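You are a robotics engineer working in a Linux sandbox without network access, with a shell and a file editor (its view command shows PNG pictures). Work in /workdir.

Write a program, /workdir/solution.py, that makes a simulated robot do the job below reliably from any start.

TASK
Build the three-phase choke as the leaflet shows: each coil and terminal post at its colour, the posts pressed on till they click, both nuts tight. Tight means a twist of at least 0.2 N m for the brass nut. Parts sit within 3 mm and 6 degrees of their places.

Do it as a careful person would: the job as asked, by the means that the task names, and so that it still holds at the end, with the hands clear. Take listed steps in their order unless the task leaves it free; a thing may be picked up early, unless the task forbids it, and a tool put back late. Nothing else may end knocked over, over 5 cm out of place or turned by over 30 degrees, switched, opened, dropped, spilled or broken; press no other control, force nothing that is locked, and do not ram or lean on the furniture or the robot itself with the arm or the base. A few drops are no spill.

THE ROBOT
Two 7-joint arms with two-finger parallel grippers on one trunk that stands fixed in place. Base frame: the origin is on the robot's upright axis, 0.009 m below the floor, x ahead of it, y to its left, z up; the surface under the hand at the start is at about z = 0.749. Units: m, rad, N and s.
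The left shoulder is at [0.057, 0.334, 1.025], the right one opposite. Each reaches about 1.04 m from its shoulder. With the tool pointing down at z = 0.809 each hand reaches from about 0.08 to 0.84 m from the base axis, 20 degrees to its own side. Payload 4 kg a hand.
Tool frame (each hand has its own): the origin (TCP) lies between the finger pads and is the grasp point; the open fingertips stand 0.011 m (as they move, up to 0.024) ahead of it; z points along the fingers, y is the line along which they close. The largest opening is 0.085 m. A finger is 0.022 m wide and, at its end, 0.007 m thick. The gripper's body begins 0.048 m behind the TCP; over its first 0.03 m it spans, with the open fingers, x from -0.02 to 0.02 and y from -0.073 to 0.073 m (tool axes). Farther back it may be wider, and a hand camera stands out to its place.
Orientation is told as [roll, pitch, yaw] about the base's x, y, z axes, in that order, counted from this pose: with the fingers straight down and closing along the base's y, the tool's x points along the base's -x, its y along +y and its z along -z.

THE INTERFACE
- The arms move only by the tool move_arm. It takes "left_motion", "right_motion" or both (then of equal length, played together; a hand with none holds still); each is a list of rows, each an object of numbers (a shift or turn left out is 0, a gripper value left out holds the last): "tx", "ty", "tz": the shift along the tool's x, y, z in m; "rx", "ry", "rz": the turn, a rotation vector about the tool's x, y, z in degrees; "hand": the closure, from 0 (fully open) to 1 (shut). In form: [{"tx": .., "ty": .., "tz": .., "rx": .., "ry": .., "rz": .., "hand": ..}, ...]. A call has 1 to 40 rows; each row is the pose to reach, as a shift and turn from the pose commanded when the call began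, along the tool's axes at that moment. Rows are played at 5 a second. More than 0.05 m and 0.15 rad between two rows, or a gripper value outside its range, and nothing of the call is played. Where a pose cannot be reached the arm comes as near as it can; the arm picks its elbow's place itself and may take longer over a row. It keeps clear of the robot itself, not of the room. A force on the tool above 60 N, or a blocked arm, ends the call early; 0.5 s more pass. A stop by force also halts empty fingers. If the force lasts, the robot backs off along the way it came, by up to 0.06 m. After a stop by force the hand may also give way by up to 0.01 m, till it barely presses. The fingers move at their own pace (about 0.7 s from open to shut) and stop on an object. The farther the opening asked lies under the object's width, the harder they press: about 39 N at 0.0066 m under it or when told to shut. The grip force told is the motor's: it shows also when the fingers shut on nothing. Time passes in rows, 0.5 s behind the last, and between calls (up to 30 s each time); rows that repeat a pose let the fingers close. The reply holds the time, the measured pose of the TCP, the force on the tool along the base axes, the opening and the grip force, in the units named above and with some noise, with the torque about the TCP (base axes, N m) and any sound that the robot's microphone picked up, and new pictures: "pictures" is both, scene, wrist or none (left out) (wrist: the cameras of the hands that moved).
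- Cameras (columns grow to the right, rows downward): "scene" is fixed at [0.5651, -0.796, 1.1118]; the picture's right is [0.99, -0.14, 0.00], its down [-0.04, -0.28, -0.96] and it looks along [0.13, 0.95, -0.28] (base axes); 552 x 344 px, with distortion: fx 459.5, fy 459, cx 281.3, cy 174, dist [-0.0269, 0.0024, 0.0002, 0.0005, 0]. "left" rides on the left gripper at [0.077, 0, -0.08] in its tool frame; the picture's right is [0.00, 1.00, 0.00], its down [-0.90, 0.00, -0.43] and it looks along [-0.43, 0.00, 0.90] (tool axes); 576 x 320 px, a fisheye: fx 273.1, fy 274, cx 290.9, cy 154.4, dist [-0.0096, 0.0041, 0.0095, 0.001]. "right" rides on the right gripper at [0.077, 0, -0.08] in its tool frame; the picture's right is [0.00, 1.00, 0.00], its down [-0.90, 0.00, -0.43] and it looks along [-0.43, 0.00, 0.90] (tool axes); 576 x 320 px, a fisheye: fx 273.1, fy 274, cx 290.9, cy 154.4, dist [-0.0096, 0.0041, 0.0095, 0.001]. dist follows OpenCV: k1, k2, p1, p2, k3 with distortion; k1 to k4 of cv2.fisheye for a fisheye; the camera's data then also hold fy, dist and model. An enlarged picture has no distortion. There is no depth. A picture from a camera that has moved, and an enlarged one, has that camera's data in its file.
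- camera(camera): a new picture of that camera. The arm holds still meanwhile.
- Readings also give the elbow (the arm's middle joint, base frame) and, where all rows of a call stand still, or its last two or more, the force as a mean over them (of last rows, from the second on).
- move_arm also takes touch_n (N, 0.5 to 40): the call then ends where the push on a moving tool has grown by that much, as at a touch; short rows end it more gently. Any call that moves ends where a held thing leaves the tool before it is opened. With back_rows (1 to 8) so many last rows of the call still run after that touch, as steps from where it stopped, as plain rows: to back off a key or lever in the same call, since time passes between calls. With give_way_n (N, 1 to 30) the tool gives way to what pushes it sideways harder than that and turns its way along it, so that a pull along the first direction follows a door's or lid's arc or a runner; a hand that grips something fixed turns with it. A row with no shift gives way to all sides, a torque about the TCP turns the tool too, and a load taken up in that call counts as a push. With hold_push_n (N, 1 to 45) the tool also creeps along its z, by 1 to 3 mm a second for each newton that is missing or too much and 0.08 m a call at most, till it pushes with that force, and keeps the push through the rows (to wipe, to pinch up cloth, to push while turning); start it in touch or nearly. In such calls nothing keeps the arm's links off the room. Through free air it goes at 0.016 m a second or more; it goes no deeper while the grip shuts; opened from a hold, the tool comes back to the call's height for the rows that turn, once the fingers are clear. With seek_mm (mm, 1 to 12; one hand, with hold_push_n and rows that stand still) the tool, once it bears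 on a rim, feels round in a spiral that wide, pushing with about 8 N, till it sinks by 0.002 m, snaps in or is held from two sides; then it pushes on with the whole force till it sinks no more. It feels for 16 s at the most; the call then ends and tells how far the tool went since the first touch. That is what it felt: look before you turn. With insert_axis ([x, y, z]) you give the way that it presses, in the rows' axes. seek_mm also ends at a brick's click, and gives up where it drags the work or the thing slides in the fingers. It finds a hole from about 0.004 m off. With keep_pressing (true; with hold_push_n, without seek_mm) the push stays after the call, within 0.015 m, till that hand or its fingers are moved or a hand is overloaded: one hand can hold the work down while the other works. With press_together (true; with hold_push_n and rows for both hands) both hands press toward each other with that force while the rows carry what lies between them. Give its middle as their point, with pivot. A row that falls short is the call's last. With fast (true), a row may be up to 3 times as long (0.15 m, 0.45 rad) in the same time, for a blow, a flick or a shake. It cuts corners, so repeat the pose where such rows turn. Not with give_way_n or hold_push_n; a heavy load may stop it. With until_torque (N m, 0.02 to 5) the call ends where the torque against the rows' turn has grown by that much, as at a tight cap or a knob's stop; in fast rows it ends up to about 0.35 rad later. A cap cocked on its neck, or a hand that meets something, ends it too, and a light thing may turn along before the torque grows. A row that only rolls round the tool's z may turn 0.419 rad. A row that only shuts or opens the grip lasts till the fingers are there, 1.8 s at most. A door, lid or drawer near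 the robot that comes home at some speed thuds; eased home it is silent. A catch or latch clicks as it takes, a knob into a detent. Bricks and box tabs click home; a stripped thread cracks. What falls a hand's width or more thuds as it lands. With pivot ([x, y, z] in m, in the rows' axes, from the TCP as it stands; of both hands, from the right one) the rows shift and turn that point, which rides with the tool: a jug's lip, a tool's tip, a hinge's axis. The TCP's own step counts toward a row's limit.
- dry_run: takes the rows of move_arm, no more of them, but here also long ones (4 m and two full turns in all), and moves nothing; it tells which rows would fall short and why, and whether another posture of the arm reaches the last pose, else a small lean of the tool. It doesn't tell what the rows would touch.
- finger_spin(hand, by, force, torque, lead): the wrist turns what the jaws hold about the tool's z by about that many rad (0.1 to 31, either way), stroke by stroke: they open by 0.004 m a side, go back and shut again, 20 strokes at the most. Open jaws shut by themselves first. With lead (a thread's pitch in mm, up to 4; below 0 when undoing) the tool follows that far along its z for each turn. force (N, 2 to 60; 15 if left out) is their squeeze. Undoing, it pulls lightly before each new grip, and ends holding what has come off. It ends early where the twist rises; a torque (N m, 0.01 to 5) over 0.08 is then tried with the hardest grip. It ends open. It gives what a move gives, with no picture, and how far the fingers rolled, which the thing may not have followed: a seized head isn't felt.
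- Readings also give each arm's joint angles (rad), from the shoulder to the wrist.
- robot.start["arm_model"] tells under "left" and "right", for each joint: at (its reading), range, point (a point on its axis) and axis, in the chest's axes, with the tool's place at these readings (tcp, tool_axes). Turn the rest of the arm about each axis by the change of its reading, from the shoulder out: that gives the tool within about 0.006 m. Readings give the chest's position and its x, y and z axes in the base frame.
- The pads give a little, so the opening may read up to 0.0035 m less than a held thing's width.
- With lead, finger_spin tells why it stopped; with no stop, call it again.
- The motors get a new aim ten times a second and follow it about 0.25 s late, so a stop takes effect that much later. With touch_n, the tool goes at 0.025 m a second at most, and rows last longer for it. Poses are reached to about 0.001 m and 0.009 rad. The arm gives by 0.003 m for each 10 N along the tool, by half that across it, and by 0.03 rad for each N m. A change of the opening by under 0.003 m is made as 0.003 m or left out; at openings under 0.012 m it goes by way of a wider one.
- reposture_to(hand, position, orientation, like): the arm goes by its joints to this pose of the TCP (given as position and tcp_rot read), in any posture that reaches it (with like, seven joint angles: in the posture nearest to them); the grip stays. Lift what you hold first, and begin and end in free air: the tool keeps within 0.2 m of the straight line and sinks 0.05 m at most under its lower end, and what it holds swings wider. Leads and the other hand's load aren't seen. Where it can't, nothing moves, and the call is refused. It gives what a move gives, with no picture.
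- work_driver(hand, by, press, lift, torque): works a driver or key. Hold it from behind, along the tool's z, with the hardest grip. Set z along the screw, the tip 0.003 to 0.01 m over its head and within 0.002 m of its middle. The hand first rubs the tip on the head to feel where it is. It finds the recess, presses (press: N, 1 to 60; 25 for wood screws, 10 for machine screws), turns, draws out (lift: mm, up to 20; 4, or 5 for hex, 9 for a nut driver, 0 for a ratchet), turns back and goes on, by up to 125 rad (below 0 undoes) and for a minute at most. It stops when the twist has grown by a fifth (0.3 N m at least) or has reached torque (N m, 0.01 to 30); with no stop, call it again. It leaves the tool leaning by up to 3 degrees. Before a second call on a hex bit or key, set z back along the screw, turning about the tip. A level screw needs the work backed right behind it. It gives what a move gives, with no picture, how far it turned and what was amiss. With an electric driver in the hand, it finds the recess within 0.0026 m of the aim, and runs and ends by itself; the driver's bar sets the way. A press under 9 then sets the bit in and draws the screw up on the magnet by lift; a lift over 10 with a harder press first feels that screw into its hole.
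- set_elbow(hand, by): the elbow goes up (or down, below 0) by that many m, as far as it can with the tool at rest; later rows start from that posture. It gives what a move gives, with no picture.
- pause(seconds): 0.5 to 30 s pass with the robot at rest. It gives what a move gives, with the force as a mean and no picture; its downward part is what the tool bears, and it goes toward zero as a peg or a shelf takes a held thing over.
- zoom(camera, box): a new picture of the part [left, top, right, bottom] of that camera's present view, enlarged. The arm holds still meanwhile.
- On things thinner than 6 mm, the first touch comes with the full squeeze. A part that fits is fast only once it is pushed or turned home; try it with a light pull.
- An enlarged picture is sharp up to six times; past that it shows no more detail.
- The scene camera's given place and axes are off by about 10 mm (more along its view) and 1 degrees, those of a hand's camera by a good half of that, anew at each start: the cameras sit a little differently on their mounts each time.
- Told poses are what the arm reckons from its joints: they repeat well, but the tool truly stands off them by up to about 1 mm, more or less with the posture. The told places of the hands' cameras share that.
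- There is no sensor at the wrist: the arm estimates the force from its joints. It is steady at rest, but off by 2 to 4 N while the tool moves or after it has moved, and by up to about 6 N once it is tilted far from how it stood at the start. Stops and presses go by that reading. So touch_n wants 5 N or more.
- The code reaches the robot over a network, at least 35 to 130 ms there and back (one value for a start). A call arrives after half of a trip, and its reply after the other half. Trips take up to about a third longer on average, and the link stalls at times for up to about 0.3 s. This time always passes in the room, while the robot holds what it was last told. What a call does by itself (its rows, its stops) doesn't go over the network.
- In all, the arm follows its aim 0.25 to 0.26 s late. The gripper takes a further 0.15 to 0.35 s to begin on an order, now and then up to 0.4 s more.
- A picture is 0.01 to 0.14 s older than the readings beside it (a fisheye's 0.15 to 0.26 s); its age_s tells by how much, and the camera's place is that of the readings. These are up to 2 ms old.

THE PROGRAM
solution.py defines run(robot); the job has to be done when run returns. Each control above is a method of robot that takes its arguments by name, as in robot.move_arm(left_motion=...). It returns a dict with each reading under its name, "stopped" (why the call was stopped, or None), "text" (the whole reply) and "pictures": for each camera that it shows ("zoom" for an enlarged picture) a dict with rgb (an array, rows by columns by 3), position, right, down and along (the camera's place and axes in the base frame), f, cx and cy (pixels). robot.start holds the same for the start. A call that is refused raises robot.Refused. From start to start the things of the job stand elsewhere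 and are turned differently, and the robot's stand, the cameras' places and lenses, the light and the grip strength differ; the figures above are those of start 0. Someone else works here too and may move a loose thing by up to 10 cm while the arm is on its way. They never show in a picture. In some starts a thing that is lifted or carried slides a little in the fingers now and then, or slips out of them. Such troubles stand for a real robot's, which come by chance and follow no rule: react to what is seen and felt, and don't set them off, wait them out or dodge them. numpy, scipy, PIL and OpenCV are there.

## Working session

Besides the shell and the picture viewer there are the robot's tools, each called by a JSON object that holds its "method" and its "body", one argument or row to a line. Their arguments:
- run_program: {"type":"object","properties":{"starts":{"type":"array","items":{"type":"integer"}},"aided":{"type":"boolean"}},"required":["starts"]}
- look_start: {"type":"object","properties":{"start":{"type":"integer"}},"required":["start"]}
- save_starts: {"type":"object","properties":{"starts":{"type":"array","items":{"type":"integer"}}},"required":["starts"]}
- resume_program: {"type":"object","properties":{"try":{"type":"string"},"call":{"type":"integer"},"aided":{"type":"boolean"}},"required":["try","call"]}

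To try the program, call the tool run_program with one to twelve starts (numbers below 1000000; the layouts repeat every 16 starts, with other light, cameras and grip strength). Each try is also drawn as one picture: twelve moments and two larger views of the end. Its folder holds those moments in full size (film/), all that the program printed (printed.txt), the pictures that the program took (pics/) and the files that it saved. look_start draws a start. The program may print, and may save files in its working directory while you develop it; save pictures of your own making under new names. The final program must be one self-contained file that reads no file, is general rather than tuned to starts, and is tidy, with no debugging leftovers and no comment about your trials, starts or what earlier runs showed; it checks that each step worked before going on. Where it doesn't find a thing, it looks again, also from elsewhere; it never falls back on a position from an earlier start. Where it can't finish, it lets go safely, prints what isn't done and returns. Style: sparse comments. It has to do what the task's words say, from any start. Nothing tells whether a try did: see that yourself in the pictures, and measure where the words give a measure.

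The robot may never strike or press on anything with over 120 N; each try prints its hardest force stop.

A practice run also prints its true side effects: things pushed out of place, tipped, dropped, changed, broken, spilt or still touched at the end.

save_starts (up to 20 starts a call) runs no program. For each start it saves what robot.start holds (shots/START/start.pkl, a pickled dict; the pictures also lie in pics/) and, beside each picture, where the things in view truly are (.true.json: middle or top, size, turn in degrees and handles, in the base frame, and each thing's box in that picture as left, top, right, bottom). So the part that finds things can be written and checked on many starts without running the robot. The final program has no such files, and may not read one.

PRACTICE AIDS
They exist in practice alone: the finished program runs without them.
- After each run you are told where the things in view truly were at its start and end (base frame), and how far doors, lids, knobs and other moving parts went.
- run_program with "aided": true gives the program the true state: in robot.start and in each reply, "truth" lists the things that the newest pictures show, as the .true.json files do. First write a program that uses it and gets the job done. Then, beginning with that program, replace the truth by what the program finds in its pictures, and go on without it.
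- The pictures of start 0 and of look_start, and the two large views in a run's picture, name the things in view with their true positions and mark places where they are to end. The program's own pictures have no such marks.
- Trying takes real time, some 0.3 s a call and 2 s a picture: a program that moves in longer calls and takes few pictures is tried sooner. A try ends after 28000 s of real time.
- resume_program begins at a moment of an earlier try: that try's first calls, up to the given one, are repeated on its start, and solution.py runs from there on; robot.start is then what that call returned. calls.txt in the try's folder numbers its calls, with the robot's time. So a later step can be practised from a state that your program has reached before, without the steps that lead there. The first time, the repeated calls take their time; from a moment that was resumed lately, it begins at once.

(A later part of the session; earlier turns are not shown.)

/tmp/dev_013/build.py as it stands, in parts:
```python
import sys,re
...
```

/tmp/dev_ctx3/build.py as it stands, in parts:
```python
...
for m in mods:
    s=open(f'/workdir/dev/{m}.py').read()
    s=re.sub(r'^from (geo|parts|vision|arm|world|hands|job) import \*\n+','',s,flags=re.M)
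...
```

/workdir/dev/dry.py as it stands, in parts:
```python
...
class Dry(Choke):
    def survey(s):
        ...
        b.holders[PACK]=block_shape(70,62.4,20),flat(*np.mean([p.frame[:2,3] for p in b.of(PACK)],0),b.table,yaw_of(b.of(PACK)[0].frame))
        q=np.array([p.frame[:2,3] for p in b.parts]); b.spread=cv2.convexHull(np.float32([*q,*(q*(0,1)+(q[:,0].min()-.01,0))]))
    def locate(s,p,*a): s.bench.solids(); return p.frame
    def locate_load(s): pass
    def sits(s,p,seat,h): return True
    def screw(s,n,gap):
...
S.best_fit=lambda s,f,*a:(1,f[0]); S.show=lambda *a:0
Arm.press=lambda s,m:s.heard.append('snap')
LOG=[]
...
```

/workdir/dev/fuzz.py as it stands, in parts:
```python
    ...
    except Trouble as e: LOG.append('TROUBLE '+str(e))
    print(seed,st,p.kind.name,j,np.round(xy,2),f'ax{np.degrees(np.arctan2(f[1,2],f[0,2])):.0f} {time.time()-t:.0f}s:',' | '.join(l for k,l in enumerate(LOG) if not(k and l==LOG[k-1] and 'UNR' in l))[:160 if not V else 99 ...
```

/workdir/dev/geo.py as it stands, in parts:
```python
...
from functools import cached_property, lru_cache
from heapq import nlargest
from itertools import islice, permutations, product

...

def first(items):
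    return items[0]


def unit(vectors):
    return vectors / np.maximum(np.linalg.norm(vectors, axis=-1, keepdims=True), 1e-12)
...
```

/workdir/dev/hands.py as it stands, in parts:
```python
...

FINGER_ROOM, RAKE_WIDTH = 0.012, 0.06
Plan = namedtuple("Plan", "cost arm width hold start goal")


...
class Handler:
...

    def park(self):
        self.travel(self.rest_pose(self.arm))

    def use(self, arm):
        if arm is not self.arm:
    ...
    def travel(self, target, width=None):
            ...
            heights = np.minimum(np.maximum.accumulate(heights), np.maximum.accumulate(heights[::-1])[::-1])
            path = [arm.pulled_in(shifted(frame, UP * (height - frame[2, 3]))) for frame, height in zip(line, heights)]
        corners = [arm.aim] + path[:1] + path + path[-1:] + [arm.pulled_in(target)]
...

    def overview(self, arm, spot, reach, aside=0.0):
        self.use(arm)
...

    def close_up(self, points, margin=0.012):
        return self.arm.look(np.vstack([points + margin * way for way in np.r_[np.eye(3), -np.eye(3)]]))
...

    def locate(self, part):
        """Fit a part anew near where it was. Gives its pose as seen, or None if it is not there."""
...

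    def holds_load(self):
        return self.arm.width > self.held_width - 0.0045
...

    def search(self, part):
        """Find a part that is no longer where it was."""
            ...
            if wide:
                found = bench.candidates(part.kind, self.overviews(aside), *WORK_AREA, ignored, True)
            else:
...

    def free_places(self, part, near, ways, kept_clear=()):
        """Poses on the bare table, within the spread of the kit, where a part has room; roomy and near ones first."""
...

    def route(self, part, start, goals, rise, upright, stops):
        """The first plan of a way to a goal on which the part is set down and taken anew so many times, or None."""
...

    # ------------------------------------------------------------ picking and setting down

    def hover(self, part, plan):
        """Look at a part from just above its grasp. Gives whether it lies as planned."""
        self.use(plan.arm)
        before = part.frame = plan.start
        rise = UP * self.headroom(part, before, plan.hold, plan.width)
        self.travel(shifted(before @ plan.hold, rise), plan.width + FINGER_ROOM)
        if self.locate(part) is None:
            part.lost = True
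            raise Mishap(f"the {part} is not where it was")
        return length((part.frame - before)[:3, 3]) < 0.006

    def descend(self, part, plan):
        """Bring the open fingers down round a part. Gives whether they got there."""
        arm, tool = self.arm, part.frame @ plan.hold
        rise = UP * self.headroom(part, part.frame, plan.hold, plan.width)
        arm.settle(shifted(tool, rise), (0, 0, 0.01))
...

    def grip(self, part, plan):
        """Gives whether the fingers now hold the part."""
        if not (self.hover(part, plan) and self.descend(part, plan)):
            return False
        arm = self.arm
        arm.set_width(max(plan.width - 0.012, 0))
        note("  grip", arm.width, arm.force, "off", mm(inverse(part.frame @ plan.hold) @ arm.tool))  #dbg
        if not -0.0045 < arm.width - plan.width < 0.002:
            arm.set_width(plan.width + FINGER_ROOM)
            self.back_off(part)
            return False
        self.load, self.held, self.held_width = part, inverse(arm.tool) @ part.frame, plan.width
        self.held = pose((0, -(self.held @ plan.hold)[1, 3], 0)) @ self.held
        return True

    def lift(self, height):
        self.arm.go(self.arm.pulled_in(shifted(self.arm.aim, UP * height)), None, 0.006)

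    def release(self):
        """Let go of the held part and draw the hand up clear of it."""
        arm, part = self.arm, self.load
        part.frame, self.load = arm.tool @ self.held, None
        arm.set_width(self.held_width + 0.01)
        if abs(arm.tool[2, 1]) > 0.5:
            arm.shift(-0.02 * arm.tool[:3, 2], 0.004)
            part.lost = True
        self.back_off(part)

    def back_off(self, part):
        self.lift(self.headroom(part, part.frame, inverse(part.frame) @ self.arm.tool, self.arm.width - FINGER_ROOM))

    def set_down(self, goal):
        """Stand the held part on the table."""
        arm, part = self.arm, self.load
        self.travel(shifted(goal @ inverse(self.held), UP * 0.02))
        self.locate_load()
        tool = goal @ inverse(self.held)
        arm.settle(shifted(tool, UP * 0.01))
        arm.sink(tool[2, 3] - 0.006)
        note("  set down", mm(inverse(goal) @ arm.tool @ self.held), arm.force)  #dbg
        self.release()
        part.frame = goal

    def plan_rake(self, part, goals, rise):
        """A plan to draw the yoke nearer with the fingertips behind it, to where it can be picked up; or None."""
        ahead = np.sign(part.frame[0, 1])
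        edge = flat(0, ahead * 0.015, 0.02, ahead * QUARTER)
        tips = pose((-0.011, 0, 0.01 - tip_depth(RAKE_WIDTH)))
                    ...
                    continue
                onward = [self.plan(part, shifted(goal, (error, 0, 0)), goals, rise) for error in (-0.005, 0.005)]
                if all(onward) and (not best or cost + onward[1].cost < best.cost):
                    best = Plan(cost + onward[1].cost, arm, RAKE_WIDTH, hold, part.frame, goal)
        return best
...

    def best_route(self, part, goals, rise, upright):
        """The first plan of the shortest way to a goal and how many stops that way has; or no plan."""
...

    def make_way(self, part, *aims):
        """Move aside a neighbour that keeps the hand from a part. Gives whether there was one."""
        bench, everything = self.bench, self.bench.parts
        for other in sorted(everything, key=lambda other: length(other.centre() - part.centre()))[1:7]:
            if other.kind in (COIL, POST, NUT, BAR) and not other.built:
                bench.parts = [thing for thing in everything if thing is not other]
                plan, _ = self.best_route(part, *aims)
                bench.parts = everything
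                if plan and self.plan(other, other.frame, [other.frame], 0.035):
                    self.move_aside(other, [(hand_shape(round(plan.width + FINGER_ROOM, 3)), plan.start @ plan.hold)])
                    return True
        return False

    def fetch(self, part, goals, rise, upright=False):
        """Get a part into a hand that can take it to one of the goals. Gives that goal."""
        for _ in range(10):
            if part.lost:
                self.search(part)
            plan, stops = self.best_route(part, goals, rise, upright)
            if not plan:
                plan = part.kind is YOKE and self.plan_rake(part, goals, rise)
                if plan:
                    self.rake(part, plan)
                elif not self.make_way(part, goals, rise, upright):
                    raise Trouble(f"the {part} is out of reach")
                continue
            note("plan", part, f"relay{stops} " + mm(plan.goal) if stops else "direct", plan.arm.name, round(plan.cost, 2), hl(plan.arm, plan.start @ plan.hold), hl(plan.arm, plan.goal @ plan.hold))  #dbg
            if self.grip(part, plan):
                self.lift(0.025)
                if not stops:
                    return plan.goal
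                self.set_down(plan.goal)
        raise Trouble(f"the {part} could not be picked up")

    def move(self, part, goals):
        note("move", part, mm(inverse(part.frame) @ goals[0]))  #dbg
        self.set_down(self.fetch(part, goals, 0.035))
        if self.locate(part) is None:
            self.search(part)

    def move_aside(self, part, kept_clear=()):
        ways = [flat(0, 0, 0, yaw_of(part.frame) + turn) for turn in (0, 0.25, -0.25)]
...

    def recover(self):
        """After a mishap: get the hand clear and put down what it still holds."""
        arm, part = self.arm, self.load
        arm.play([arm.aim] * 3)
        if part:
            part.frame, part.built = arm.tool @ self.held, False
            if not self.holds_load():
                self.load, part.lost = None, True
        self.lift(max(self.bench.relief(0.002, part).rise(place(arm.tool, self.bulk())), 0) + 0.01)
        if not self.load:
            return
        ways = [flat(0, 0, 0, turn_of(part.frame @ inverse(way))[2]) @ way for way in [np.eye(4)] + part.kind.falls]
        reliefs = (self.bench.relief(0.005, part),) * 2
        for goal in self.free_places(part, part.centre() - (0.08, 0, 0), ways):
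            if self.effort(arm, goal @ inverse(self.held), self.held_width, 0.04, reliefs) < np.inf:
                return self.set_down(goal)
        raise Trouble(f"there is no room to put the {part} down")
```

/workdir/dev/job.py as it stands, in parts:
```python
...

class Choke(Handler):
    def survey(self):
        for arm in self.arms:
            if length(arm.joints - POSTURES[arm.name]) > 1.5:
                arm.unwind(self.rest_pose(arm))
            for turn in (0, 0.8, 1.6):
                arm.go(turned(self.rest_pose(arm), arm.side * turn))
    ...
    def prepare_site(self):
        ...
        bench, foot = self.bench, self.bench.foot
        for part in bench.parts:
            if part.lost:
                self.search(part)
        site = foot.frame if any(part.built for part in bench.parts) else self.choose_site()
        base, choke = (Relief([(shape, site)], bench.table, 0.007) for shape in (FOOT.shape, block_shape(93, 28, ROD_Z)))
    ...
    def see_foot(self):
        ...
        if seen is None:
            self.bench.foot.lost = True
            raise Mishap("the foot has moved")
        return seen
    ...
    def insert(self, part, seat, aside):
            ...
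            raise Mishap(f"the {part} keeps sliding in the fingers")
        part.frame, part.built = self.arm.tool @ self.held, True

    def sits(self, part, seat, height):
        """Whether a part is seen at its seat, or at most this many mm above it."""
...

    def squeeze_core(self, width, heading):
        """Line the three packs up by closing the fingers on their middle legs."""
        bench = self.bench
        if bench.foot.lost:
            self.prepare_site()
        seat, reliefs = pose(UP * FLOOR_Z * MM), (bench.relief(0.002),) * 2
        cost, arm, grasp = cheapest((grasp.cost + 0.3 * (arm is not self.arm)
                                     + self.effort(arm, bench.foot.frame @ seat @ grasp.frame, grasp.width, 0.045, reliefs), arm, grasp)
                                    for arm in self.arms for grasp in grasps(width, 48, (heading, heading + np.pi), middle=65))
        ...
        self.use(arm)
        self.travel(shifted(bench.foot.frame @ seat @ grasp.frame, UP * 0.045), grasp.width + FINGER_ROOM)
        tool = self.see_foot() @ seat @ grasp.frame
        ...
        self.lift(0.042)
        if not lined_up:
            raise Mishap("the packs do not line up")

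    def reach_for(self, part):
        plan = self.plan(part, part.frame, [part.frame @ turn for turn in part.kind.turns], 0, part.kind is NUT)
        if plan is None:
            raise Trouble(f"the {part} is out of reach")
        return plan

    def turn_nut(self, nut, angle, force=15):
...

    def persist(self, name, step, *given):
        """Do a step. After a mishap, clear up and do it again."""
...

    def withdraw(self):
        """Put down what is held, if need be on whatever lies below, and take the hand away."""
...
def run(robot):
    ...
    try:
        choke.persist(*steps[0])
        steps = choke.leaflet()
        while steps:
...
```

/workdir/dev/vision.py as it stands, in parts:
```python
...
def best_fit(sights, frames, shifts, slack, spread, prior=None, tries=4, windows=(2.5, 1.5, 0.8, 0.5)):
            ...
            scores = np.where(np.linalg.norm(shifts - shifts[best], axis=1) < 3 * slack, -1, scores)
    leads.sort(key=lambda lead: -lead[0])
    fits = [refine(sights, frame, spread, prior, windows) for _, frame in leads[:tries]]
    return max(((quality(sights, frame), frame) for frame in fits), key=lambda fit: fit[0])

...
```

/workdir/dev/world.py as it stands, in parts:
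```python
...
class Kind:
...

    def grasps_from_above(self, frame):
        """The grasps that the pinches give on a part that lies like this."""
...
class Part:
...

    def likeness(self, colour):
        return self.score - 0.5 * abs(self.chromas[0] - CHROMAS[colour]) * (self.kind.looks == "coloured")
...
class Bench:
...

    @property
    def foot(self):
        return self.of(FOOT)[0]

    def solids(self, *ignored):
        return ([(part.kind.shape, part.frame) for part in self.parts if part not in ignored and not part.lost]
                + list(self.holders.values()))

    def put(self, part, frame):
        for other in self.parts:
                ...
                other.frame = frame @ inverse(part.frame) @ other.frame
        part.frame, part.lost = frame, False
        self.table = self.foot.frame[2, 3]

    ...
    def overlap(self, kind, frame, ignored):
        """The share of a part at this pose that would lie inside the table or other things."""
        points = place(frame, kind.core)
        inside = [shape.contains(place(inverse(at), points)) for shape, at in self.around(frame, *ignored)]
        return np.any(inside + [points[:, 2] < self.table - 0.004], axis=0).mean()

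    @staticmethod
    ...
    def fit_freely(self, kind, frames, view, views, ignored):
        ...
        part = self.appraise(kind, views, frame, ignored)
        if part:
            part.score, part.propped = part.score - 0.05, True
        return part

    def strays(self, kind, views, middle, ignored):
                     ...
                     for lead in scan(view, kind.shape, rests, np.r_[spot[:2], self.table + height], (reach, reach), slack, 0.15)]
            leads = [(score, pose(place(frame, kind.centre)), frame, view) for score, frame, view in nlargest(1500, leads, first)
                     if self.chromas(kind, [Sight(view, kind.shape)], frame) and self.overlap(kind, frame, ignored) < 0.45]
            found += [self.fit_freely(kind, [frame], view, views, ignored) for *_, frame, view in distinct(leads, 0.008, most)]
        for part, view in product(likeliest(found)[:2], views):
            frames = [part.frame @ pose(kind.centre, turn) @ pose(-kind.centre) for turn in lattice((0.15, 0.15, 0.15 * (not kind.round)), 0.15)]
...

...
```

```bash
cd /workdir && cat > /tmp/e2.py <<'E'
import sys; sys.path.insert(0,'/workdir/dev')
from ed import *
sub('geo','from heapq import nlargest\n','')
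sub('geo','def first(items):\n    return items[0]\n\n\n','')
sub('world','''            leads = [(score, pose(place(frame, kind.centre)), frame, view) for score, frame, view in nlargest(1500, leads, first)
''','''            leads.sort(key=lambda lead: -lead[0])
            leads = [(score, pose(place(frame, kind.centre)), frame, view) for score, frame, view in leads[:1500]
''')
sub('world','''would lie inside the table or other things."""''','''would lie inside other things."""''')
sub('world','''        inside = [shape.contains(place(inverse(at), points)) for shape, at in self.around(frame, *ignored)]
        return np.any(inside + [points[:, 2] < self.table - 0.004], axis=0).mean()
''','''        return np.any([shape.contains(place(inverse(at), points)) for shape, at in self.around(frame, *ignored)], axis=0).mean()
''')
sub('world','''        if part:
            part.score, part.propped = part.score - 0.05, True
        return part
''','''        if part is None or place(frame, kind.shape.skin)[:, 2].min() < self.table - 0.015:
            return None
        part.score, part.propped = part.score - 0.05, True
        return part
''')
# ---- hands
sub('hands','''FINGER_ROOM, RAKE_WIDTH = 0.012, 0.06
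Plan = namedtuple("Plan", "cost arm width hold start goal")
''','''RAKE_WIDTH = 0.06
SURVEY_SPOTS, OUTER_SPOTS = ((0.5, 0.24), (0.78, 0.24), (0.79, 0), (0.52, 0)), ((0.33, 0.1), (0.35, 0.38), (0.65, 0.47))
Plan = namedtuple("Plan", "cost arm width opening hold start goal")
''')
between('hands','    def park(self):','    def use(self','''    def park(self, unwind=False):
        arm = self.arm
        try:
            self.travel(self.rest_pose(arm))
        except Mishap:
            if arm.tool[2, 3] < self.bench.table + 0.2:
                self.lift(self.bench.table + 0.2 - arm.tool[2, 3])
            unwind = True
        if unwind or arm.is_wound():
            arm.unwind(self.rest_pose(arm))

''')
sub('hands','path = [arm.pulled_in(shifted(frame, UP * (height','path = [arm.eased(shifted(frame, UP * (height')
between('hands','    def overview(self','    def close_up','''    def face(self, spot, distance, aside=0.0):
        """Bring the camera to where it sees a spot, or as near to there as the arm gets."""
        with suppress(Mishap):
            self.travel(self.arm.vantage(spot, distance, aside), WIDEST)

    def overview(self, arm, spot, reach, aside=0.0):
        self.use(arm)
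        spot = np.r_[spot[:2], self.bench.table]
        self.face(spot, 2.25 * reach, aside)
        return arm.look(spot + reach * np.array([(1, 0, 0), (-1, 0, 0), (0, 1, 0), (0, -1, 0)]))

    def overviews(self, spots, aside):
        return [self.overview(arm, (x, arm.side * y), 0.19, aside) for arm in self.arms for x, y in spots]

''')
between('hands','    def locate(self, part):','    def holds_load','''    def locate(self, part, least=0.5):
        """Fit a part anew near where it was. Gives its pose as seen, or None if it is not there."""
        bench, kind = self.bench, part.kind
        sight = self.sight_of(SEATED_POST if kind is POST and part.built else kind.shape, part.frame, part)
        reach, spread = (0.01, 0.01, 0), bench.leeway(kind, part.frame)
        if kind is FOOT:
            spread = (0.02, 0.02, 0.001, 0.003, 0.003, 0.2)
        elif part.built:
            reach, spread = (0.005, 0.005, 0.008), (0.002, 0.002, 0.005, 0.01, 0.01, spread[5])
        frames = [turned(part.frame, turn) for turn in ((0,) if spread[5] < 0.01 else (0, -0.03, 0.03, -0.06, 0.06))]
        if part.propped:
            frames, reach, spread = kind.wobbles(part.frame, 0.06), (0.006, 0.006, 0.01), ANY_WAY
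        score, frame = best_fit([sight], frames, lattice(reach, 1.2 * MM), MM, spread, part.frame, 8 if part.propped else 3)
        note("  locate", part, round(score, 2), round(sight.exposure(frame), 2), "moved", mm(inverse(part.frame) @ frame), "at", mm(frame), "propped" * part.propped)  #dbg
        show(str(part), [sight], frame)  #dbg
        part.lost = score < least
        if part.lost:
            return None
        if kind is NUT:
            frame = self.fit_knurl(sight, frame, spread)
        level = turned(part.frame, turn_of(frame @ inverse(part.frame))[2])
        bench.put(part, frame if part.propped else pose(frame[:3, 3], level[:3, :3]), part.propped)
        seen = kind.looks == "coloured" and not part.built and tint([sight], frame, narrowest=10)
        if seen:
            for twin in bench.of(kind):
                if twin.colours == [colour_name(seen[0])] and not twin.built:
                    part.change_places(twin)
        return frame

''')
between('hands','    def search(self, part):','    def free_places','''    def confirm(self, part, found):
        """Take a closer look at what may be a lost part. Gives whether it is one of them."""
        kind, colour = part.kind, part.colours[0]
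        found = [other for other in found if min(other.score, other.likeness(colour) + 0.07) > 0.5]
        note("  search", part, *(f"{other} {other.score:.2f} {mm(other.frame)}{' propped' * other.propped};" for other in found[:3]))  #dbg
        for other, aside in product(sorted(found, key=lambda other: -other.likeness(colour))[:3], (0, 2.0)):
            self.bench.put(part, other.frame @ flat(0, 0, 0, np.pi * (kind is BAR and other.colours != part.colours)), other.propped)
            self.face(part.centre(), 0.25, aside)
            if self.locate(part, 0.5 if kind is FOOT else 0.6) is not None:
                return True
        return False

    def search(self, part):
        """Find a part that is no longer where it was: first round about, then on the whole table."""
        bench, kind, spot = self.bench, part.kind, part.centre()
        ignored = [other for other in bench.parts if other is part or (kind is FOOT and other.built)]
        part.built, part.lost = False, True
        arm = min(self.arms, key=lambda arm: -arm.side * spot[1] - 0.2 * (arm is self.arm))
        views = [self.overview(arm, spot, 0.17, aside) for aside in (2.4, 1.2, 0)]
        dump(part, bench, views)  #dbg
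        found = bench.candidates(kind, views, spot, (0.15, 0.15), ignored, True)
        if kind is not FOOT and not any(other.likeness(part.colours[0]) > 0.82 for other in found):
            found = likeliest(found + bench.strays(kind, views, spot, ignored))
        if not (self.confirm(part, found) or any(
                self.confirm(part, bench.candidates(kind, self.overviews(SURVEY_SPOTS + OUTER_SPOTS, aside), *WHOLE_TABLE, ignored, True))
                for aside in (0, 1.5))):
            raise Trouble(f"the {part} is nowhere to be seen")

    # ------------------------------------------------------------ planning

    def effort(self, arm, tool, opening, rise, reliefs):
        """The cost of bringing the open hand down to a pose from this far above it. It stays out of the room behind the kit."""
        if tool[2, 2] > -0.6:
            return np.inf
        points = place(tool, hand_shape(round(opening, 3), True).skin)
        rear = (points @ (1, 0, -0.45)).max() + 0.45 * self.bench.table
        if reliefs[0].rise(points) > -0.0005 or rear > max(self.bench.far_edge + 0.01, tool[0, 3] + 0.055):
            return np.inf
        way = tool[:3, 3] - arm.shoulder
        askew = abs(arm.heading(tool)[0] - np.arctan2(way[1], way[0]) - 0.3 * arm.side)
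        return (max(arm.strain(tool), arm.strain(shifted(tool, UP * rise)))
                + 3 * abs(tool[2, 1]) + 0.6 * (reliefs[1].rise(points) > 0) + 0.08 * askew ** 2)

    @staticmethod
    def headroom(part, frame, hold, opening):
        """How far above its grasp the open hand is clear of the part."""
        lowest = place(frame @ hold, hand_shape(round(opening, 3)).skin)[:, 2].min()
        return 0.035 if part.kind is FOOT else place(frame, part.kind.shape.skin)[:, 2].max() + 0.01 - lowest

    def pickups(self, part, frame, upright=False, anyhow=False):
        """The ways to take hold of a part at this pose, as plans without a goal, the easiest first."""
        kind, bench, found = part.kind, self.bench, []
        reliefs = (Relief(bench.solids(part) + [(kind.shape, frame)], bench.table, 0.002 if anyhow else 0.003),
                   bench.relief(0.009, part))
        for start in frame @ kind.symmetries:
            for grasp in chain(kind.grasps[:1] if upright else kind.grasps, kind.grasps_from_above(start) if anyhow else ()):
                tool = start @ grasp.frame
                if tool[2, 2] < -0.6 and reliefs[0].rise(place(tool, hand_shape(round(grasp.opening, 3), True).skin)) < 0:
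                    room = self.headroom(part, start, grasp.frame, grasp.opening)
                    found += [Plan(grasp.cost + self.effort(arm, tool, grasp.opening, room, reliefs) + 0.1 * (arm is not self.arm),
                                   arm, grasp.width, grasp.opening, grasp.frame, start, None) for arm in self.arms]
        return sorted((plan for plan in found if plan.cost < np.inf), key=lambda plan: plan.cost)

    def plan(self, part, pickups, goals, rise):
        """The best of these ways to take a part to any of the goals, or None."""
        bench, best, efforts = self.bench, None, {}
        reliefs = (bench.relief(0.003, part, *(other for other in bench.of(PACK) if part.kind is PACK and other.built)),
                   bench.relief(0.009, part))
        goals = np.array(goals)
        for pickup in takewhile(lambda pickup: not best or pickup.cost < best.cost, pickups):
            key = pickup.arm, pickup.hold.tobytes()
            if key not in efforts:
                efforts[key] = cheapest((self.effort(pickup.arm, goal @ pickup.hold, pickup.opening, rise, reliefs)
                                         + 5 * length((goal - goals[0])[:2, 3]) * (tilt_of(inverse(goal) @ goals[0]) < 0.1), goal)
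                                        for goal in goals[(goals @ pickup.hold)[:, 2, 2] < -0.6])
            cost, goal = efforts[key]
            if pickup.cost + cost < (best.cost if best else np.inf):
                best = pickup._replace(cost=pickup.cost + cost, goal=goal)
        return best

''')
between('hands','    def route(self','    # ------------------------------------------------------------ picking','''    def relay(self, part, pickups, near, ways, useful):
        """A plan to put a part down on the table in one of these ways, at a useful place; or None."""
        kind, count = part.kind, 40 // len(ways)
        places = zip(*(islice(self.free_places(part, near, [way]), 0, 4 * count, 4) for way in ways))
        plans = (self.plan(part, pickups, frame @ (kind.symmetries + kind.brinks), 0.04) for frame in chain(*places) if pickups)
        return cheapest(islice((plan for plan in plans if plan and useful(plan.goal)), 1 + len(ways) // 4)) if pickups else None

    def route(self, part, goals, rise, upright):
        """The first plan of the shortest way to a goal, or None; and whether that plan is the whole way."""
        kind, near = part.kind, goals[0][:3, 3] - (0.12, 0, 0)
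        standing = [flat(0, 0, 0, yaw_of(goals[0]) + turn) for turn in ((0,) if kind.round else (0, 0.5, -0.5))]
        lying = [turned(fall, k * np.pi / 4) for k in range(8) for fall in kind.falls if fall[2, 2] > -0.5]
        fallen = part.propped or tilt_of(part.frame) > 1

        def direct(frame):
            return self.plan(part, self.pickups(part, frame, upright), goals, rise)

        def can_stand(frame):
            return self.relay(part, self.pickups(part, frame, anyhow=True), near, standing, direct)

        plan = tilt_of(part.frame) < 1 and direct(part.frame)
        if plan:
            return plan, True
        plan = not fallen and self.relay(part, self.pickups(part, part.frame), near, standing, direct) or can_stand(part.frame)
        if fallen and not plan:
            pickups = self.pickups(part, part.frame, anyhow=True)
            plan = self.relay(part, pickups, near, standing + lying, can_stand)
            if part.propped and not plan:
                plan = self.relay(part, pickups, near, [kind.resting(part.frame[:3, :3])], len)
        return plan, False

''')
between('hands','    def hover(self','    def descend','''    def hover(self, part, plan):
        """Look at a part from just above its grasp. Gives whether it lies as planned."""
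        self.use(plan.arm)
        part.frame, tool = plan.start, plan.start @ plan.hold
        self.travel(shifted(tool, UP * self.headroom(part, plan.start, plan.hold, plan.opening)), plan.opening)
        if self.locate(part) is None:
            self.arm.barred.append(tool)
            raise Mishap(f"the {part} is not where it was")
        return length((part.frame @ plan.hold - tool)[:3, 3]) < (plan.opening - plan.width) / 2 - 0.002 * part.propped

''')
sub('hands','self.headroom(part, part.frame, plan.hold, plan.width)','self.headroom(part, part.frame, plan.hold, plan.opening)')
between('hands','    def grip(self','    def lift','''    def grip(self, part, plan):
        """Gives whether the fingers now hold the part."""
        if not self.hover(part, plan):
            return False
        arm = self.arm
        if self.descend(part, plan):
            arm.set_width(max(plan.width - 0.012, 0))
            note("  grip", arm.width, arm.force, "off", mm(inverse(part.frame @ plan.hold) @ arm.tool))  #dbg
            if -0.0045 < arm.width - plan.width < 0.002:
                self.load, self.held, self.held_width = part, inverse(arm.tool) @ part.frame, plan.width
                self.held = pose((0, -(self.held @ plan.hold)[1, 3], 0)) @ self.held
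                return True
            arm.set_width(plan.opening)
            self.back_off(part)
        arm.barred.append(arm.tool)
        return False

''')
between('hands','    def release(self','    def plan_rake','''    def release(self):
        """Let go of the held part and draw the hand up clear of it."""
        arm, part = self.arm, self.load
        self.load = None
        self.bench.put(part, arm.tool @ self.held)
        arm.set_width(self.held_width + 0.01)
        if abs(arm.tool[2, 1]) > 0.5:
            arm.shift(-0.02 * arm.tool[:3, 2], 0.004)
        self.back_off(part)

    def back_off(self, part):
        self.lift(self.headroom(part, part.frame, inverse(part.frame) @ self.arm.tool, self.arm.width))

    def set_down(self, goal):
        """Put the held part on the table. Unless it comes to rest just as meant, it has to be looked for."""
        arm, part = self.arm, self.load
        self.travel(shifted(goal @ inverse(self.held), UP * 0.03))
        with suppress(Mishap):
            self.locate_load()
            arm.settle(shifted(goal @ inverse(self.held), UP * 0.01))
        tool = goal @ inverse(self.held)
        arm.sink(tool[2, 3] - 0.006)
        note("  set down", mm(inverse(goal) @ arm.tool @ self.held), arm.force)  #dbg
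        unsure = abs((arm.tool - tool)[2, 3]) > 0.004 or np.abs(goal[2, :3]).max() < 0.9995
        self.release()
        self.bench.put(part, goal)
        part.lost = unsure

''')
sub('hands','''                onward = [self.plan(part, shifted(goal, (error, 0, 0)), goals, rise) for error''','''                onward = [self.plan(part, self.pickups(part, shifted(goal, (error, 0, 0))), goals, rise) for error''')
sub('hands','arm, RAKE_WIDTH, hold, part.frame, goal)','arm, RAKE_WIDTH, RAKE_WIDTH, hold, part.frame, goal)')
sub('hands','''        if self.locate(part) is None:
            return self.search(part)
        tool''','''        if self.locate(part) is None:
            return
        tool''')
between('hands','    def best_route','    def move_aside','''    def make_way(self, part, *aims):
        """Move aside a neighbour that keeps the hand from a part. Gives whether there was one."""
        loose = [other for other in self.bench.parts if other is not part and other.kind is not FOOT and not (other.built or other.lost)]
        for other in sorted(loose, key=lambda other: length(other.centre() - part.centre()))[:4]:
            other.lost = True
            plan, _ = self.route(part, *aims)
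            other.lost = False
            if plan and self.pickups(other, other.frame):
                self.move_aside(other, [(hand_shape(round(plan.opening, 3)), plan.start @ plan.hold)])
                return True
        return False

    def fetch(self, part, goals, rise, upright=False):
        """Get a part into a hand that can take it to one of the goals. Gives that goal."""
        for _ in range(16):
            if part.lost:
                self.search(part)
            plan, direct = self.route(part, goals, rise, upright)
            if not plan:
                plan = part.kind is YOKE and self.plan_rake(part, goals, rise)
                if plan:
                    self.rake(part, plan)
                elif not self.make_way(part, goals, rise, upright):
                    raise Trouble(f"the {part} is out of reach")
                continue
            note("plan", part, "direct" if direct else "relay " + mm(plan.goal), plan.arm.name, round(plan.cost, 2), hl(plan.arm, plan.start @ plan.hold), hl(plan.arm, plan.goal @ plan.hold))  #dbg
            if self.grip(part, plan):
                self.lift(0.025)
                if direct:
                    return plan.goal
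                self.set_down(plan.goal)
        raise Trouble(f"the {part} could not be picked up")

    def move(self, part, goals):
        note("move", part, mm(inverse(part.frame) @ goals[0]))  #dbg
        self.set_down(self.fetch(part, goals, 0.035))
        if self.locate(part) is None:
            self.search(part)

''')
between('hands','    def recover(self',None,'''    def recover(self):
        """After a mishap: get the hand clear and put down what it still holds."""
        arm, part = self.arm, self.load
        arm.play([arm.aim] * 3)
        if part:
            part.frame, part.built = arm.tool @ self.held, False
            if not self.holds_load():
                self.load, part.lost = None, True
        with suppress(Mishap):
            self.lift(max(self.bench.relief(0.002, part).rise(place(arm.tool, self.bulk())), 0) + 0.01)
        if not self.load:
            return
        ways = [turned(way, turn_of(part.frame @ turn @ inverse(way))[2]) @ inverse(turn)
                for way in [np.eye(4)] + part.kind.falls for turn in part.kind.symmetries]
        ways = [min(ways, key=lambda way: tilt_of(way @ inverse(part.frame))), part.kind.resting(part.frame[:3, :3])]
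        reliefs = (self.bench.relief(0.005, part),) * 2
        for way in ways + [shifted(ways[1], UP * 0.005)]:
            for goal in islice(self.free_places(part, part.centre() - (0.08, 0, 0), [way]), 200):
                if self.effort(arm, goal @ inverse(self.held), self.held_width + 0.012, 0.04, reliefs) < np.inf:
                    return self.set_down(goal)
        raise Trouble(f"there is no room to put the {part} down")
''')
sub('geo','from itertools import islice, permutations, product','from itertools import chain, islice, permutations, product, takewhile')
sub('world','''    def put(self, part, frame):''','''    def put(self, part, frame, propped=False):''')
sub('world','''        part.frame, part.lost = frame, False
''','''        part.frame, part.lost, part.propped = frame, False, propped
''')
sub('world','''    def likeness(self, colour):''','''    def change_places(self, other):
        (self.frame, self.lost, self.propped), (other.frame, other.lost, other.propped) = (
            (other.frame, other.lost, other.propped), (self.frame, self.lost, self.propped))

    def likeness(self, colour):''')
sub('world','''    def grasps_from_above(''','''    def wobbles(self, frame, angle):
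        """This pose turned a little every way about the part's centre."""
        return [frame @ pose(self.centre, turn) @ pose(-self.centre) for turn in lattice((angle, angle, angle * (not self.round)), angle)]

    def grasps_from_above(''')
between('world','        for part, view in product(likeliest','    def take_stock','''        return likeliest(found + [self.fit_freely(kind, kind.wobbles(part.frame, 0.15), view, views, ignored)
                                  for part in likeliest(found)[:2] for view in views])

''')
# ---- job
sub('job','''            if length(arm.joints - POSTURES[arm.name]) > 1.5:
''','''            if arm.is_wound() or length(arm.joints - POSTURES[arm.name]) > 1.5:
''')
sub('job','self.overviews(aside)','self.overviews(SURVEY_SPOTS, aside)')
sub('job','''        for part in bench.parts:
            if part.lost:
                self.search(part)
        site =''','''        site =''')
sub('job','''            self.bench.foot.lost = True
            raise Mishap("the foot has moved")''','''            raise Mishap("the foot has moved")''')
between('job','    def sits(self','    def squeeze_core','''    def sits(self, part, height=0.0):
        """Whether a part is seen at its seat, or at most this many mm above it."""
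        part.built = True
        seen = self.locate(part) is not None
        offset = (inverse(self.bench.foot.frame) @ part.frame - self.seats[part])[:3, 3] / MM
        part.built = seen and length(offset - UP * np.clip(offset[2], 0, height)) < 2.7
        return part.built

    def build_in(self, part, x=0.0, y=0.0, yaw=0.0, aside=0.0):
        self.seats[part] = flat(x * MM, y * MM, FITTINGS[part.kind].seat * MM, yaw)
        if not part.built:
            self.insert(part, self.seats[part], aside)
        if part.kind is NUT:
            if self.load:
                self.turn_nut(part, 12)
            self.screw(part, 0.7)
        elif part.kind is POST:
            self.press_home(part)
        elif self.load:
            self.release()
        else:
            self.face(part.centre(), 0.2)
        if not self.sits(part):
            raise Mishap(f"the {part} does not sit in its place")
        self.fitted[part] = x, y, yaw, aside

    def check_round(self, part):
        """Look whether the things round a part that has fallen still lie where they did."""
        bench = self.bench
        view = self.overview(self.arm, part.centre(), 0.15)
        for other in bench.parts:
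            sight = Sight(view, other.kind.shape, None, bench.around(other.frame, other))
            if other is not part and not other.lost and (not other.built or other.kind in (PACK, YOKE)):
                if sight.exposure(other.frame) > 0.5 and not bench.foot.lost:
                    self.locate(other, 0.4)

    def mend(self):
        """Find what has gone astray, and put back what was knocked out of the choke."""
        bench, foot, searched = self.bench, self.bench.foot, []
        for part, seat in self.seats.items():
            if part.lost and length((part.frame - foot.frame @ seat)[:2, 3]) < 0.006:
                bench.put(part, foot.frame @ seat)
                part.lost = not self.sits(part, FITTINGS[part.kind].rest - 2)
        while lost := [part for part in bench.parts if part.lost and part not in searched]:
            self.search(lost[0])
            if not searched and lost[0].kind not in (FOOT, NUT, POST):
                self.check_round(lost[0])
            searched.append(lost[0])
        if foot in searched:
            self.prepare_site()
        for part, where in self.fitted.items():
            if not part.built:
                self.build_in(part, *where)

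''')
sub('job','''        if bench.foot.lost:
            self.prepare_site()
        seat, reliefs''','''        seat, reliefs''')
sub('job','seat @ grasp.frame, grasp.width, 0.045','seat @ grasp.frame, grasp.opening, 0.045')
sub('job','grasp.width + FINGER_ROOM)','grasp.opening)')
sub('job','''        plan = self.plan(part, part.frame, [part.frame @ turn for turn in part.kind.turns], 0, part.kind is NUT)
        if plan is None:
            raise Trouble(f"the {part} is out of reach")
        return plan
''','''        plans = self.pickups(part, part.frame, part.kind is NUT)
        if not plans:
            raise Trouble(f"the {part} is out of reach")
        return plans[0]
''')
sub('job','''class Choke(Handler):
''','''class Choke(Handler):
    def __init__(self, robot):
        super().__init__(robot)
        self.seats, self.fitted = {}, {}

''')
between('job','    def persist(self','    def withdraw','''    def carry_on(self, step, *given):
        self.mend()
        step(*given)

    def persist(self, name, step, *given):
        """Do a step. After a mishap, clear up and do it again."""
        for attempt in range(ATTEMPTS):
            try:
                if attempt:
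                    self.recover()
                if attempt == 4 or self.arm.is_wound():
                    self.park(True)
                return step(*given)
            except (Mishap, self.robot.Refused) as mishap:
                print(f"{name}: {mishap}")
                note("MISHAP", mishap, self.load and mm(self.arm.tool @ self.held))  #dbg
        raise Trouble(f"could not {name}")

''')
sub('job','''            choke.persist(*steps[0])
            steps.pop(0)''','''            name, *step = steps[0]
            choke.persist(name, choke.carry_on, *step)
            steps.pop(0)''')
sub('job','50.0, 8','50.0, 10')
E
python3 /tmp/e2.py && python3 dev/build.py && python3 -c "import solution" && cat dry.sh
```

```text
#!/bin/bash
cd /workdir; (python3 dev/dry.py 0 1 2 3 4 5 6 7 > /tmp/a.txt 2>&1 & python3 dev/dry.py 8 9 10 11 12 13 14 15 > /tmp/b.txt 2>&1; wait); cat /tmp/a.txt /tmp/b.txt
```

```bash
cd /workdir && cat > /tmp/e3.py <<'E'
import sys; sys.path.insert(0,'/workdir/dev')
from ed import *
between('job','    def mend(self):','        if foot in searched','''    def has_dropped_in(self, part):
        """Whether a part that was last seen over its seat now sits in it."""
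        seat = self.bench.foot.frame @ self.seats.get(part, pose((1, 0, 0)))
        if length((part.centre() - place(seat, part.kind.centre))[:2]) > 0.006:
            return False
        before = part.whereabouts
        self.bench.put(part, seat)
        self.face(part.centre(), 0.2)
        if not self.sits(part, FITTINGS[part.kind].rest - 2, 0.6):
            part.whereabouts = before
        return part.built

    def mend(self):
        """Find what has gone astray, and put back what was knocked out of the choke."""
        bench, foot, searched = self.bench, self.bench.foot, []
        while part := next((part for part in bench.parts if part.lost and part not in searched), None):
            if not self.has_dropped_in(part):
                self.search(part)
                if not (self.has_dropped_in(part) or searched or part.kind in (FOOT, NUT, POST)):
                    self.check_round(part)
            searched.append(part)
''')
sub('job','def sits(self, part, height=0.0):','def sits(self, part, height=0.0, least=0.5):')
sub('job','seen = self.locate(part) is not None','seen = self.locate(part, least) is not None')
sub('job','''        else:
            self.face(part.centre(), 0.2)
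        if not self.sits''','''        if not self.sits''')
sub('job','''        part.frame, part.built = self.arm.tool @ self.held, True
''','''        self.bench.put(part, self.arm.tool @ self.held)
        part.built = True
''')
sub('job','''        if not lined_up:
''','''        if not lined_up:
            for pack in bench.of(PACK):
                pack.lost = True
''')
between('world','    def change_places','    def likeness','''    @property
    def whereabouts(self):
        return self.frame, self.lost, self.propped

    @whereabouts.setter
    def whereabouts(self, value):
        self.frame, self.lost, self.propped = value

''')
sub('hands','part.change_places(twin)','twin.whereabouts, part.whereabouts = part.whereabouts, twin.whereabouts')
between('hands','    def relay(self','    def route(self','''    def relay(self, part, pickups, near, ways, useful=None):
        """A plan to put a part down on the table in one of these ways, at a useful place; or None."""
        variants = part.kind.symmetries + part.kind.brinks
        places = zip(*(islice(self.free_places(part, near, [way]), 0, 160 // len(ways), 4) for way in ways if pickups))
        plans = (plan for frame in chain.from_iterable(places)
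                 if (plan := self.plan(part, pickups, frame @ variants, 0.04)) and (not useful or useful(frame)))
        return min(islice(plans, 1 + len(ways) // 4), key=lambda plan: plan.cost, default=None)

''')
sub('hands','[kind.resting(part.frame[:3, :3])], len)','[kind.resting(part.frame[:3, :3])])')
sub('hands','+ 5 * length((goal - goals[0])[:2, 3]) * (tilt_of(inverse(goal) @ goals[0]) < 0.1), goal)','+ 5 * length(place(goal - goals[0], part.kind.centre)[:2]), goal)')
between('hands','        ways = [turned(way, turn_of(part.frame @ turn','            for goal in islice(self.free_places(part, part.centre()','''        kind, reliefs = part.kind, (self.bench.relief(0.005, part),) * 2
        rest = max((way @ turn for way in [np.eye(4)] + kind.falls for turn in kind.symmetries),
                   key=lambda way: way[2, :3] @ part.frame[2, :3])
        for way in turned(rest, turn_of(part.frame @ inverse(rest))[2]), shifted(kind.resting(part.frame[:3, :3]), UP * 0.005):
''')
sub('hands','''        reliefs = (Relief(bench.solids(part) + [(kind.shape, frame)], bench.table, 0.002 if anyhow else 0.003),
                   bench.relief(0.009, part))
''','''        table = min(bench.table, place(frame, kind.shape.skin)[:, 2].min())
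        reliefs = (Relief(bench.solids(part) + [(kind.shape, frame)], table, 0.002 if anyhow else 0.003),
                   Relief(bench.solids(part), table, 0.009))
''')
sub('dry',"def sits(s,p,seat,h): return True","def sits(s,p,*a): return True")
sub('dry',"b.spread=cv2","b.far_edge=max(place(f,s_.skin)[:,0].max() for s_,f in b.solids()); b.spread=cv2")
sub('dry',"Arm.press=","Arm.is_wound=lambda s:False\nArm.press=")
sub('dry',"    def locate(s,p,*a): s.bench.solids(); return p.frame","""    def locate(s,p,*a): p.lost=False; return p.frame
    def search(s,p):
        k=p.kind; ways=[np.eye(4)]+(k.falls if k is not YOKE or abs(p.frame[2,2])<.3 else [])
        r=max((w@t for w in ways for t in k.symmetries),key=lambda w:w[2,:3]@p.frame[2,:3]); r=k.resting(turned(r,turn_of(p.frame@inverse(r))[2])[:3,:3])
        s.bench.put(p,shifted(r,(*p.centre()[:2],s.bench.table)) if k is not FOOT else p.frame)""")
E
python3 /tmp/e3.py && python3 dev/build.py && export OMP_NUM_THREADS=1 OPENBLAS_NUM_THREADS=1 && ./dry.sh | cut -c1-420 | sed -n '1,3p;5p;14p' ; grep -c TROUBLE /tmp/a.txt /tmp/b.txt; grep -o "UNREACH[^|]*" /tmp/a.txt /tmp/b.txt; cut -c1-22 /tmp/a.txt /tmp/b.txt | tr '\n' ' '
```

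```text
0 19s rows 3044: move clamp bar [  5.2 -59.8   0. ] [0 0 0] | cbar L0.48 | move foot [ -7.2 -39.6   0. ] [   0    0 -300] | ffoot L1.62 | sslee L0.75 | sslee L0.86 | ppack L0.3 | ppack L0.8 | ppack L0.9 | rcoil RELAY R1.18 | rcoil L1.03 | ycoil RELAY R1.06 | ycoil R1.09 | bcoil RELAY R0.8 | bcoil L1.55 | rake right 3.71 (h0.21 l0.70) [   4.5 -179.9    0. ] [   0    0 -250] | yyoke R1.09 | cbar R1.19 | nnut L0.56 | nn
1 18s rows 2376: move clamp bar [ -6.2 -19.    0. ] [   0    0 -250] | cbar R0.53 | sslee L0.57 | sslee L0.61 | ppack L0.3 | ppack L0.81 | ppack L0.81 | rcoil R0.98 | ycoil R0.69 | bcoil R0.41 | rake right 1.48 (h0.14 l0.30) [  0. -60.   0.] [0 0 0] | yyoke R0.64 | cbar R0.8 | nnut L0.35 | nnut R0.48 | rpost R0.34 | ypost R0.71 | bpost R0.38
2 16s rows 2083: sslee L0.3 | sslee L0.31 | ppack L0.01 | ppack L0.63 | ppack L0.81 | rcoil L0.58 | ycoil R0.47 | bcoil R0.38 | yyoke R0.48 | cbar R1.16 | nnut L0.11 | nnut R0.1 | rpost L0.57 | ypost L0.14 | bpost L0.15
4 16s rows 2270: move clamp bar [-217.1  -87.6    0. ] [   0    0 -250] | cbar L0.42 | sslee L0.43 | sslee L0.3 | ppack L0.05 | ppack L0.76 | ppack L0.86 | rcoil L0.49 | ycoil R1.21 | bcoil R0.48 | yyoke R0.5 | cbar L0.57 | nnut L0.0 | nnut L0.22 | rpost R0.11 | ypost R0.16 | bpost R0.15
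13 29s rows 2444: move clamp bar [-92.8 -37.3   0. ] [   0    0 -250] | cbar L0.57 | move foot [0. 0. 0.] [   0    0 -400] | ffoot L0.69 | sslee L0.49 | sslee L0.85 | ppack L0.42 | ppack L1.06 | ppack L1.22 | rcoil L0.48 | ycoil L0.67 | bcoil RELAY R1.08 | bcoil L0.7 | rake right 2.53 (h-0.00 l0.45) [  -0. -120.    0.] [0 0 0] | yyoke R1.05 | cbar L0.64 | nnut L0.0 | nnut L0.41 | rpost L0.13 | ypost L0.27 | bpost L0.
/tmp/a.txt:0
/tmp/b.txt:0
0 19s rows 3044: move  1 18s rows 2376: move  2 16s rows 2083: sslee 3 14s rows 2307: sslee 4 16s rows 2270: move  5 16s rows 2423: move  6 15s rows 2015: sslee 7 15s rows 2146: sslee 8 13s rows 2311: sslee 9 15s rows 2381: sslee 10 14s rows 2320: move 11 15s rows 2410: ssle 12 15s rows 2275: ssle 13 29s rows 2444: move 14 15s rows 2053: ssle 15 14s rows 2243: ssle 
```

```bash
cd /workdir && cat > dev/cases.py <<'E'
"""python3 dev/cases.py find|plan files-or-indices : offline search of logged drops, then dry planning from what was found."""
import sys; sys.path.insert(0,'/workdir/dev')
import srch
mode,args=sys.argv[1],[a for a in sys.argv[2:] if a!='-v']
if mode=='plan':
    import dry
    for k,v in vars(dry.S).items():
        if not k.startswith('__'): setattr(srch,k,v)
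    srch.KINDS={n:getattr(dry.S,n.split()[-1].upper()) for n in srch.KINDS}
from srch import *
for a in args:
    fn=ALL[int(a)] if a.isdigit() else f"/workdir/runs/{a.split(':')[0]}/search{int(a.split(':')[1]):04d}.pkl"
    b,p,v=load(fn); t=time.time(); out=fn[:-4]+'.found'
    for o in b.parts: o.lost=not o.built and place(o.frame,o.kind.shape.skin)[:,2].min()>b.table+.03
    if mode=='find':
        p.lost=True; f=b.candidates(p.kind,v,p.centre(),(.15,.15),[p],True)
        if not any(o.likeness(p.colours[0])>.82 for o in f): f=likeliest(f+b.strays(p.kind,v,p.centre(),[p]))
        f.sort(key=lambda o:-o.likeness(p.colours[0]))
        print(a,p,f'{time.time()-t:.0f}s',*(f"| {o.score:.2f}{'P'*o.propped} {np.round((o.centre()-UP*b.table)*1e3).astype(int)}" for o in f[:3]),flush=True)
        if f: pickle.dump((f[0].frame,f[0].propped),open(out,'wb'))
    else:
        st=int(fn.split('start')[1].split('/')[0])%16; m=dry.Mock(st); c=dry.Dry(m); m.c=c; c.st=st; c.survey(); c.bench=b
        b.far_edge=max(place(f,s.skin)[:,0].max() for s,f in b.solids()); b.reserved=[(block_shape(113,68,ROD_Z),b.foot.frame)]
        b.put(p,*pickle.load(open(out,'rb'))); p.built=False; L=dry.LOG; L.clear()
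        s=[s for s in c.leaflet() if s[1]==c.build_in and s[2].kind is p.kind and (s[2] is p or p.kind.looks!='coloured')][0 if p.kind.looks=='coloured' else sum(o.built for o in b.of(p.kind))]
        try: c.build_in(p,*s[3:])
        except Trouble as e: L.append('TROUBLE '+str(e))
        print(a,f'{time.time()-t:.0f}s:',' | '.join(l for k,l in enumerate(L) if not(k and l==L[k-1] and 'UNR' in l))[:9999 if dry.V else 170],flush=True)
E
export OMP_NUM_THREADS=1 OPENBLAS_NUM_THREADS=1
A="9 10 11 19 24 25 7 23 20 12"; B="33 54 55 66 48 53 8 34 36 3"
(python3 dev/cases.py find $A > /tmp/a.txt 2>&1 &  python3 dev/cases.py find $B > /tmp/b.txt 2>&1; wait); cat /tmp/a.txt /tmp/b.txt
```

```text
9 pack 4s | 0.88 [597 189   6] | 0.58 [592 239   6] | 0.51 [605 138   5]
10 pack 32s | 0.83P [693 200  60]
11 pack 43s | 0.73P [694 200  60]
19 pack 48s | 0.79P [694  -7  20] | 0.52P [689 -57  20] | 0.47P [720 -10  28]
24 pack 43s | 0.75P [765  59  13] | 0.43 [767   9   5]
25 pack 38s | 0.81P [702 170  60] | 0.69P [766  58  12] | 0.52 [774 107   5]
7 sleeve 14s | 0.64P [740  42  65] | 0.59P [652 124  21] | 0.49 [722  46  55]
23 sleeve 13s | 0.79 [683  98   8] | 0.61 [703 -23  54] | 0.45P [670  83  58]
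20 yellow coil 52s | 0.67 [ 590 -143   24] | 0.50P [672 -50  69]
12 yoke 3s | 0.92 [ 637 -104   16] | 0.81 [639 -84  16] | 0.73 [ 635 -123   16]
33 pack 4s | 0.86 [474  57   4] | 0.51 [479 107   4] | 0.48 [468   8   4]
54 pack 46s | 0.76P [700 144  27] | 0.48P [725 187  30]
55 pack 48s | 0.80P [647 232  23] | 0.78P [704 128  25] | 0.46 [706 127   6]
66 pack 48s | 0.77P [679   0  20] | 0.77P [556  -2  16] | 0.47P [678  50  22]
48 sleeve 2s | 0.84 [703 -32   8]
53 sleeve 13s | 0.71P [660 211  21] | 0.46 [838 164   7]
8 sleeve 3s | 0.95 [700   9  48] | 0.44 [655 120   7]
34 red coil 40s | 0.80 [411 -25  27]
36 yoke 3s | 0.94 [679 -14   9] | 0.63 [449  10  14] | 0.42 [467 -64  10]
3 red post 25s | 0.79 [543  29  10] | 0.84P [693 161   1]
```

```bash
cd /workdir; export OMP_NUM_THREADS=1 OPENBLAS_NUM_THREADS=1
A="9 10 11 19 24 25 7 23 20 12"; B="33 54 55 66 48 53 8 34 36 3"
(timeout 570 python3 dev/cases.py plan $A > /tmp/a.txt 2>&1 &  timeout 570 python3 dev/cases.py plan $B > /tmp/b.txt 2>&1; wait); cat /tmp/a.txt /tmp/b.txt
```

```text
9 1s: ppack RELAY R2.28 | ppack L0.11
10 1s: ppack L0.02
11 1s: ppack L0.02
19 4s: ppack RELAY L1.1 | ppack RELAY L1.41 | ppack L0.63
24 2s: TROUBLE the pack is out of reach
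25 1s: ppack L0.02
7 1s: sslee L1.08
23 12s: sslee RELAY L3.18 | sslee RELAY R1.69 | sslee RELAY R0.0 | sslee L0.51
20 2s: ycoil RELAY L2.08 | ycoil RELAY R0.54 | ycoil R0.49
12 2s: yyoke RELAY R3.58 | yyoke RELAY R0.58 | yyoke R0.58
33 1s: ppack RELAY R3.12 | ppack R0.09
54 2s: ppack RELAY L2.23 | ppack RELAY R1.22 | ppack L0.71
55 1s: ppack RELAY L2.0 | ppack L0.61
66 4s: ppack RELAY L1.09 | ppack RELAY L1.52 | ppack L0.62
48 2s: TROUBLE the sleeve is out of reach
53 2s: sslee RELAY R3.71 | sslee R0.3
8 1s: sslee L0.34
34 1s: rcoil L0.52
36 1s: yyoke R1.63
3 14s: rpost RELAY R0.91 | rpost RELAY R2.33 | rpost L0.18
```

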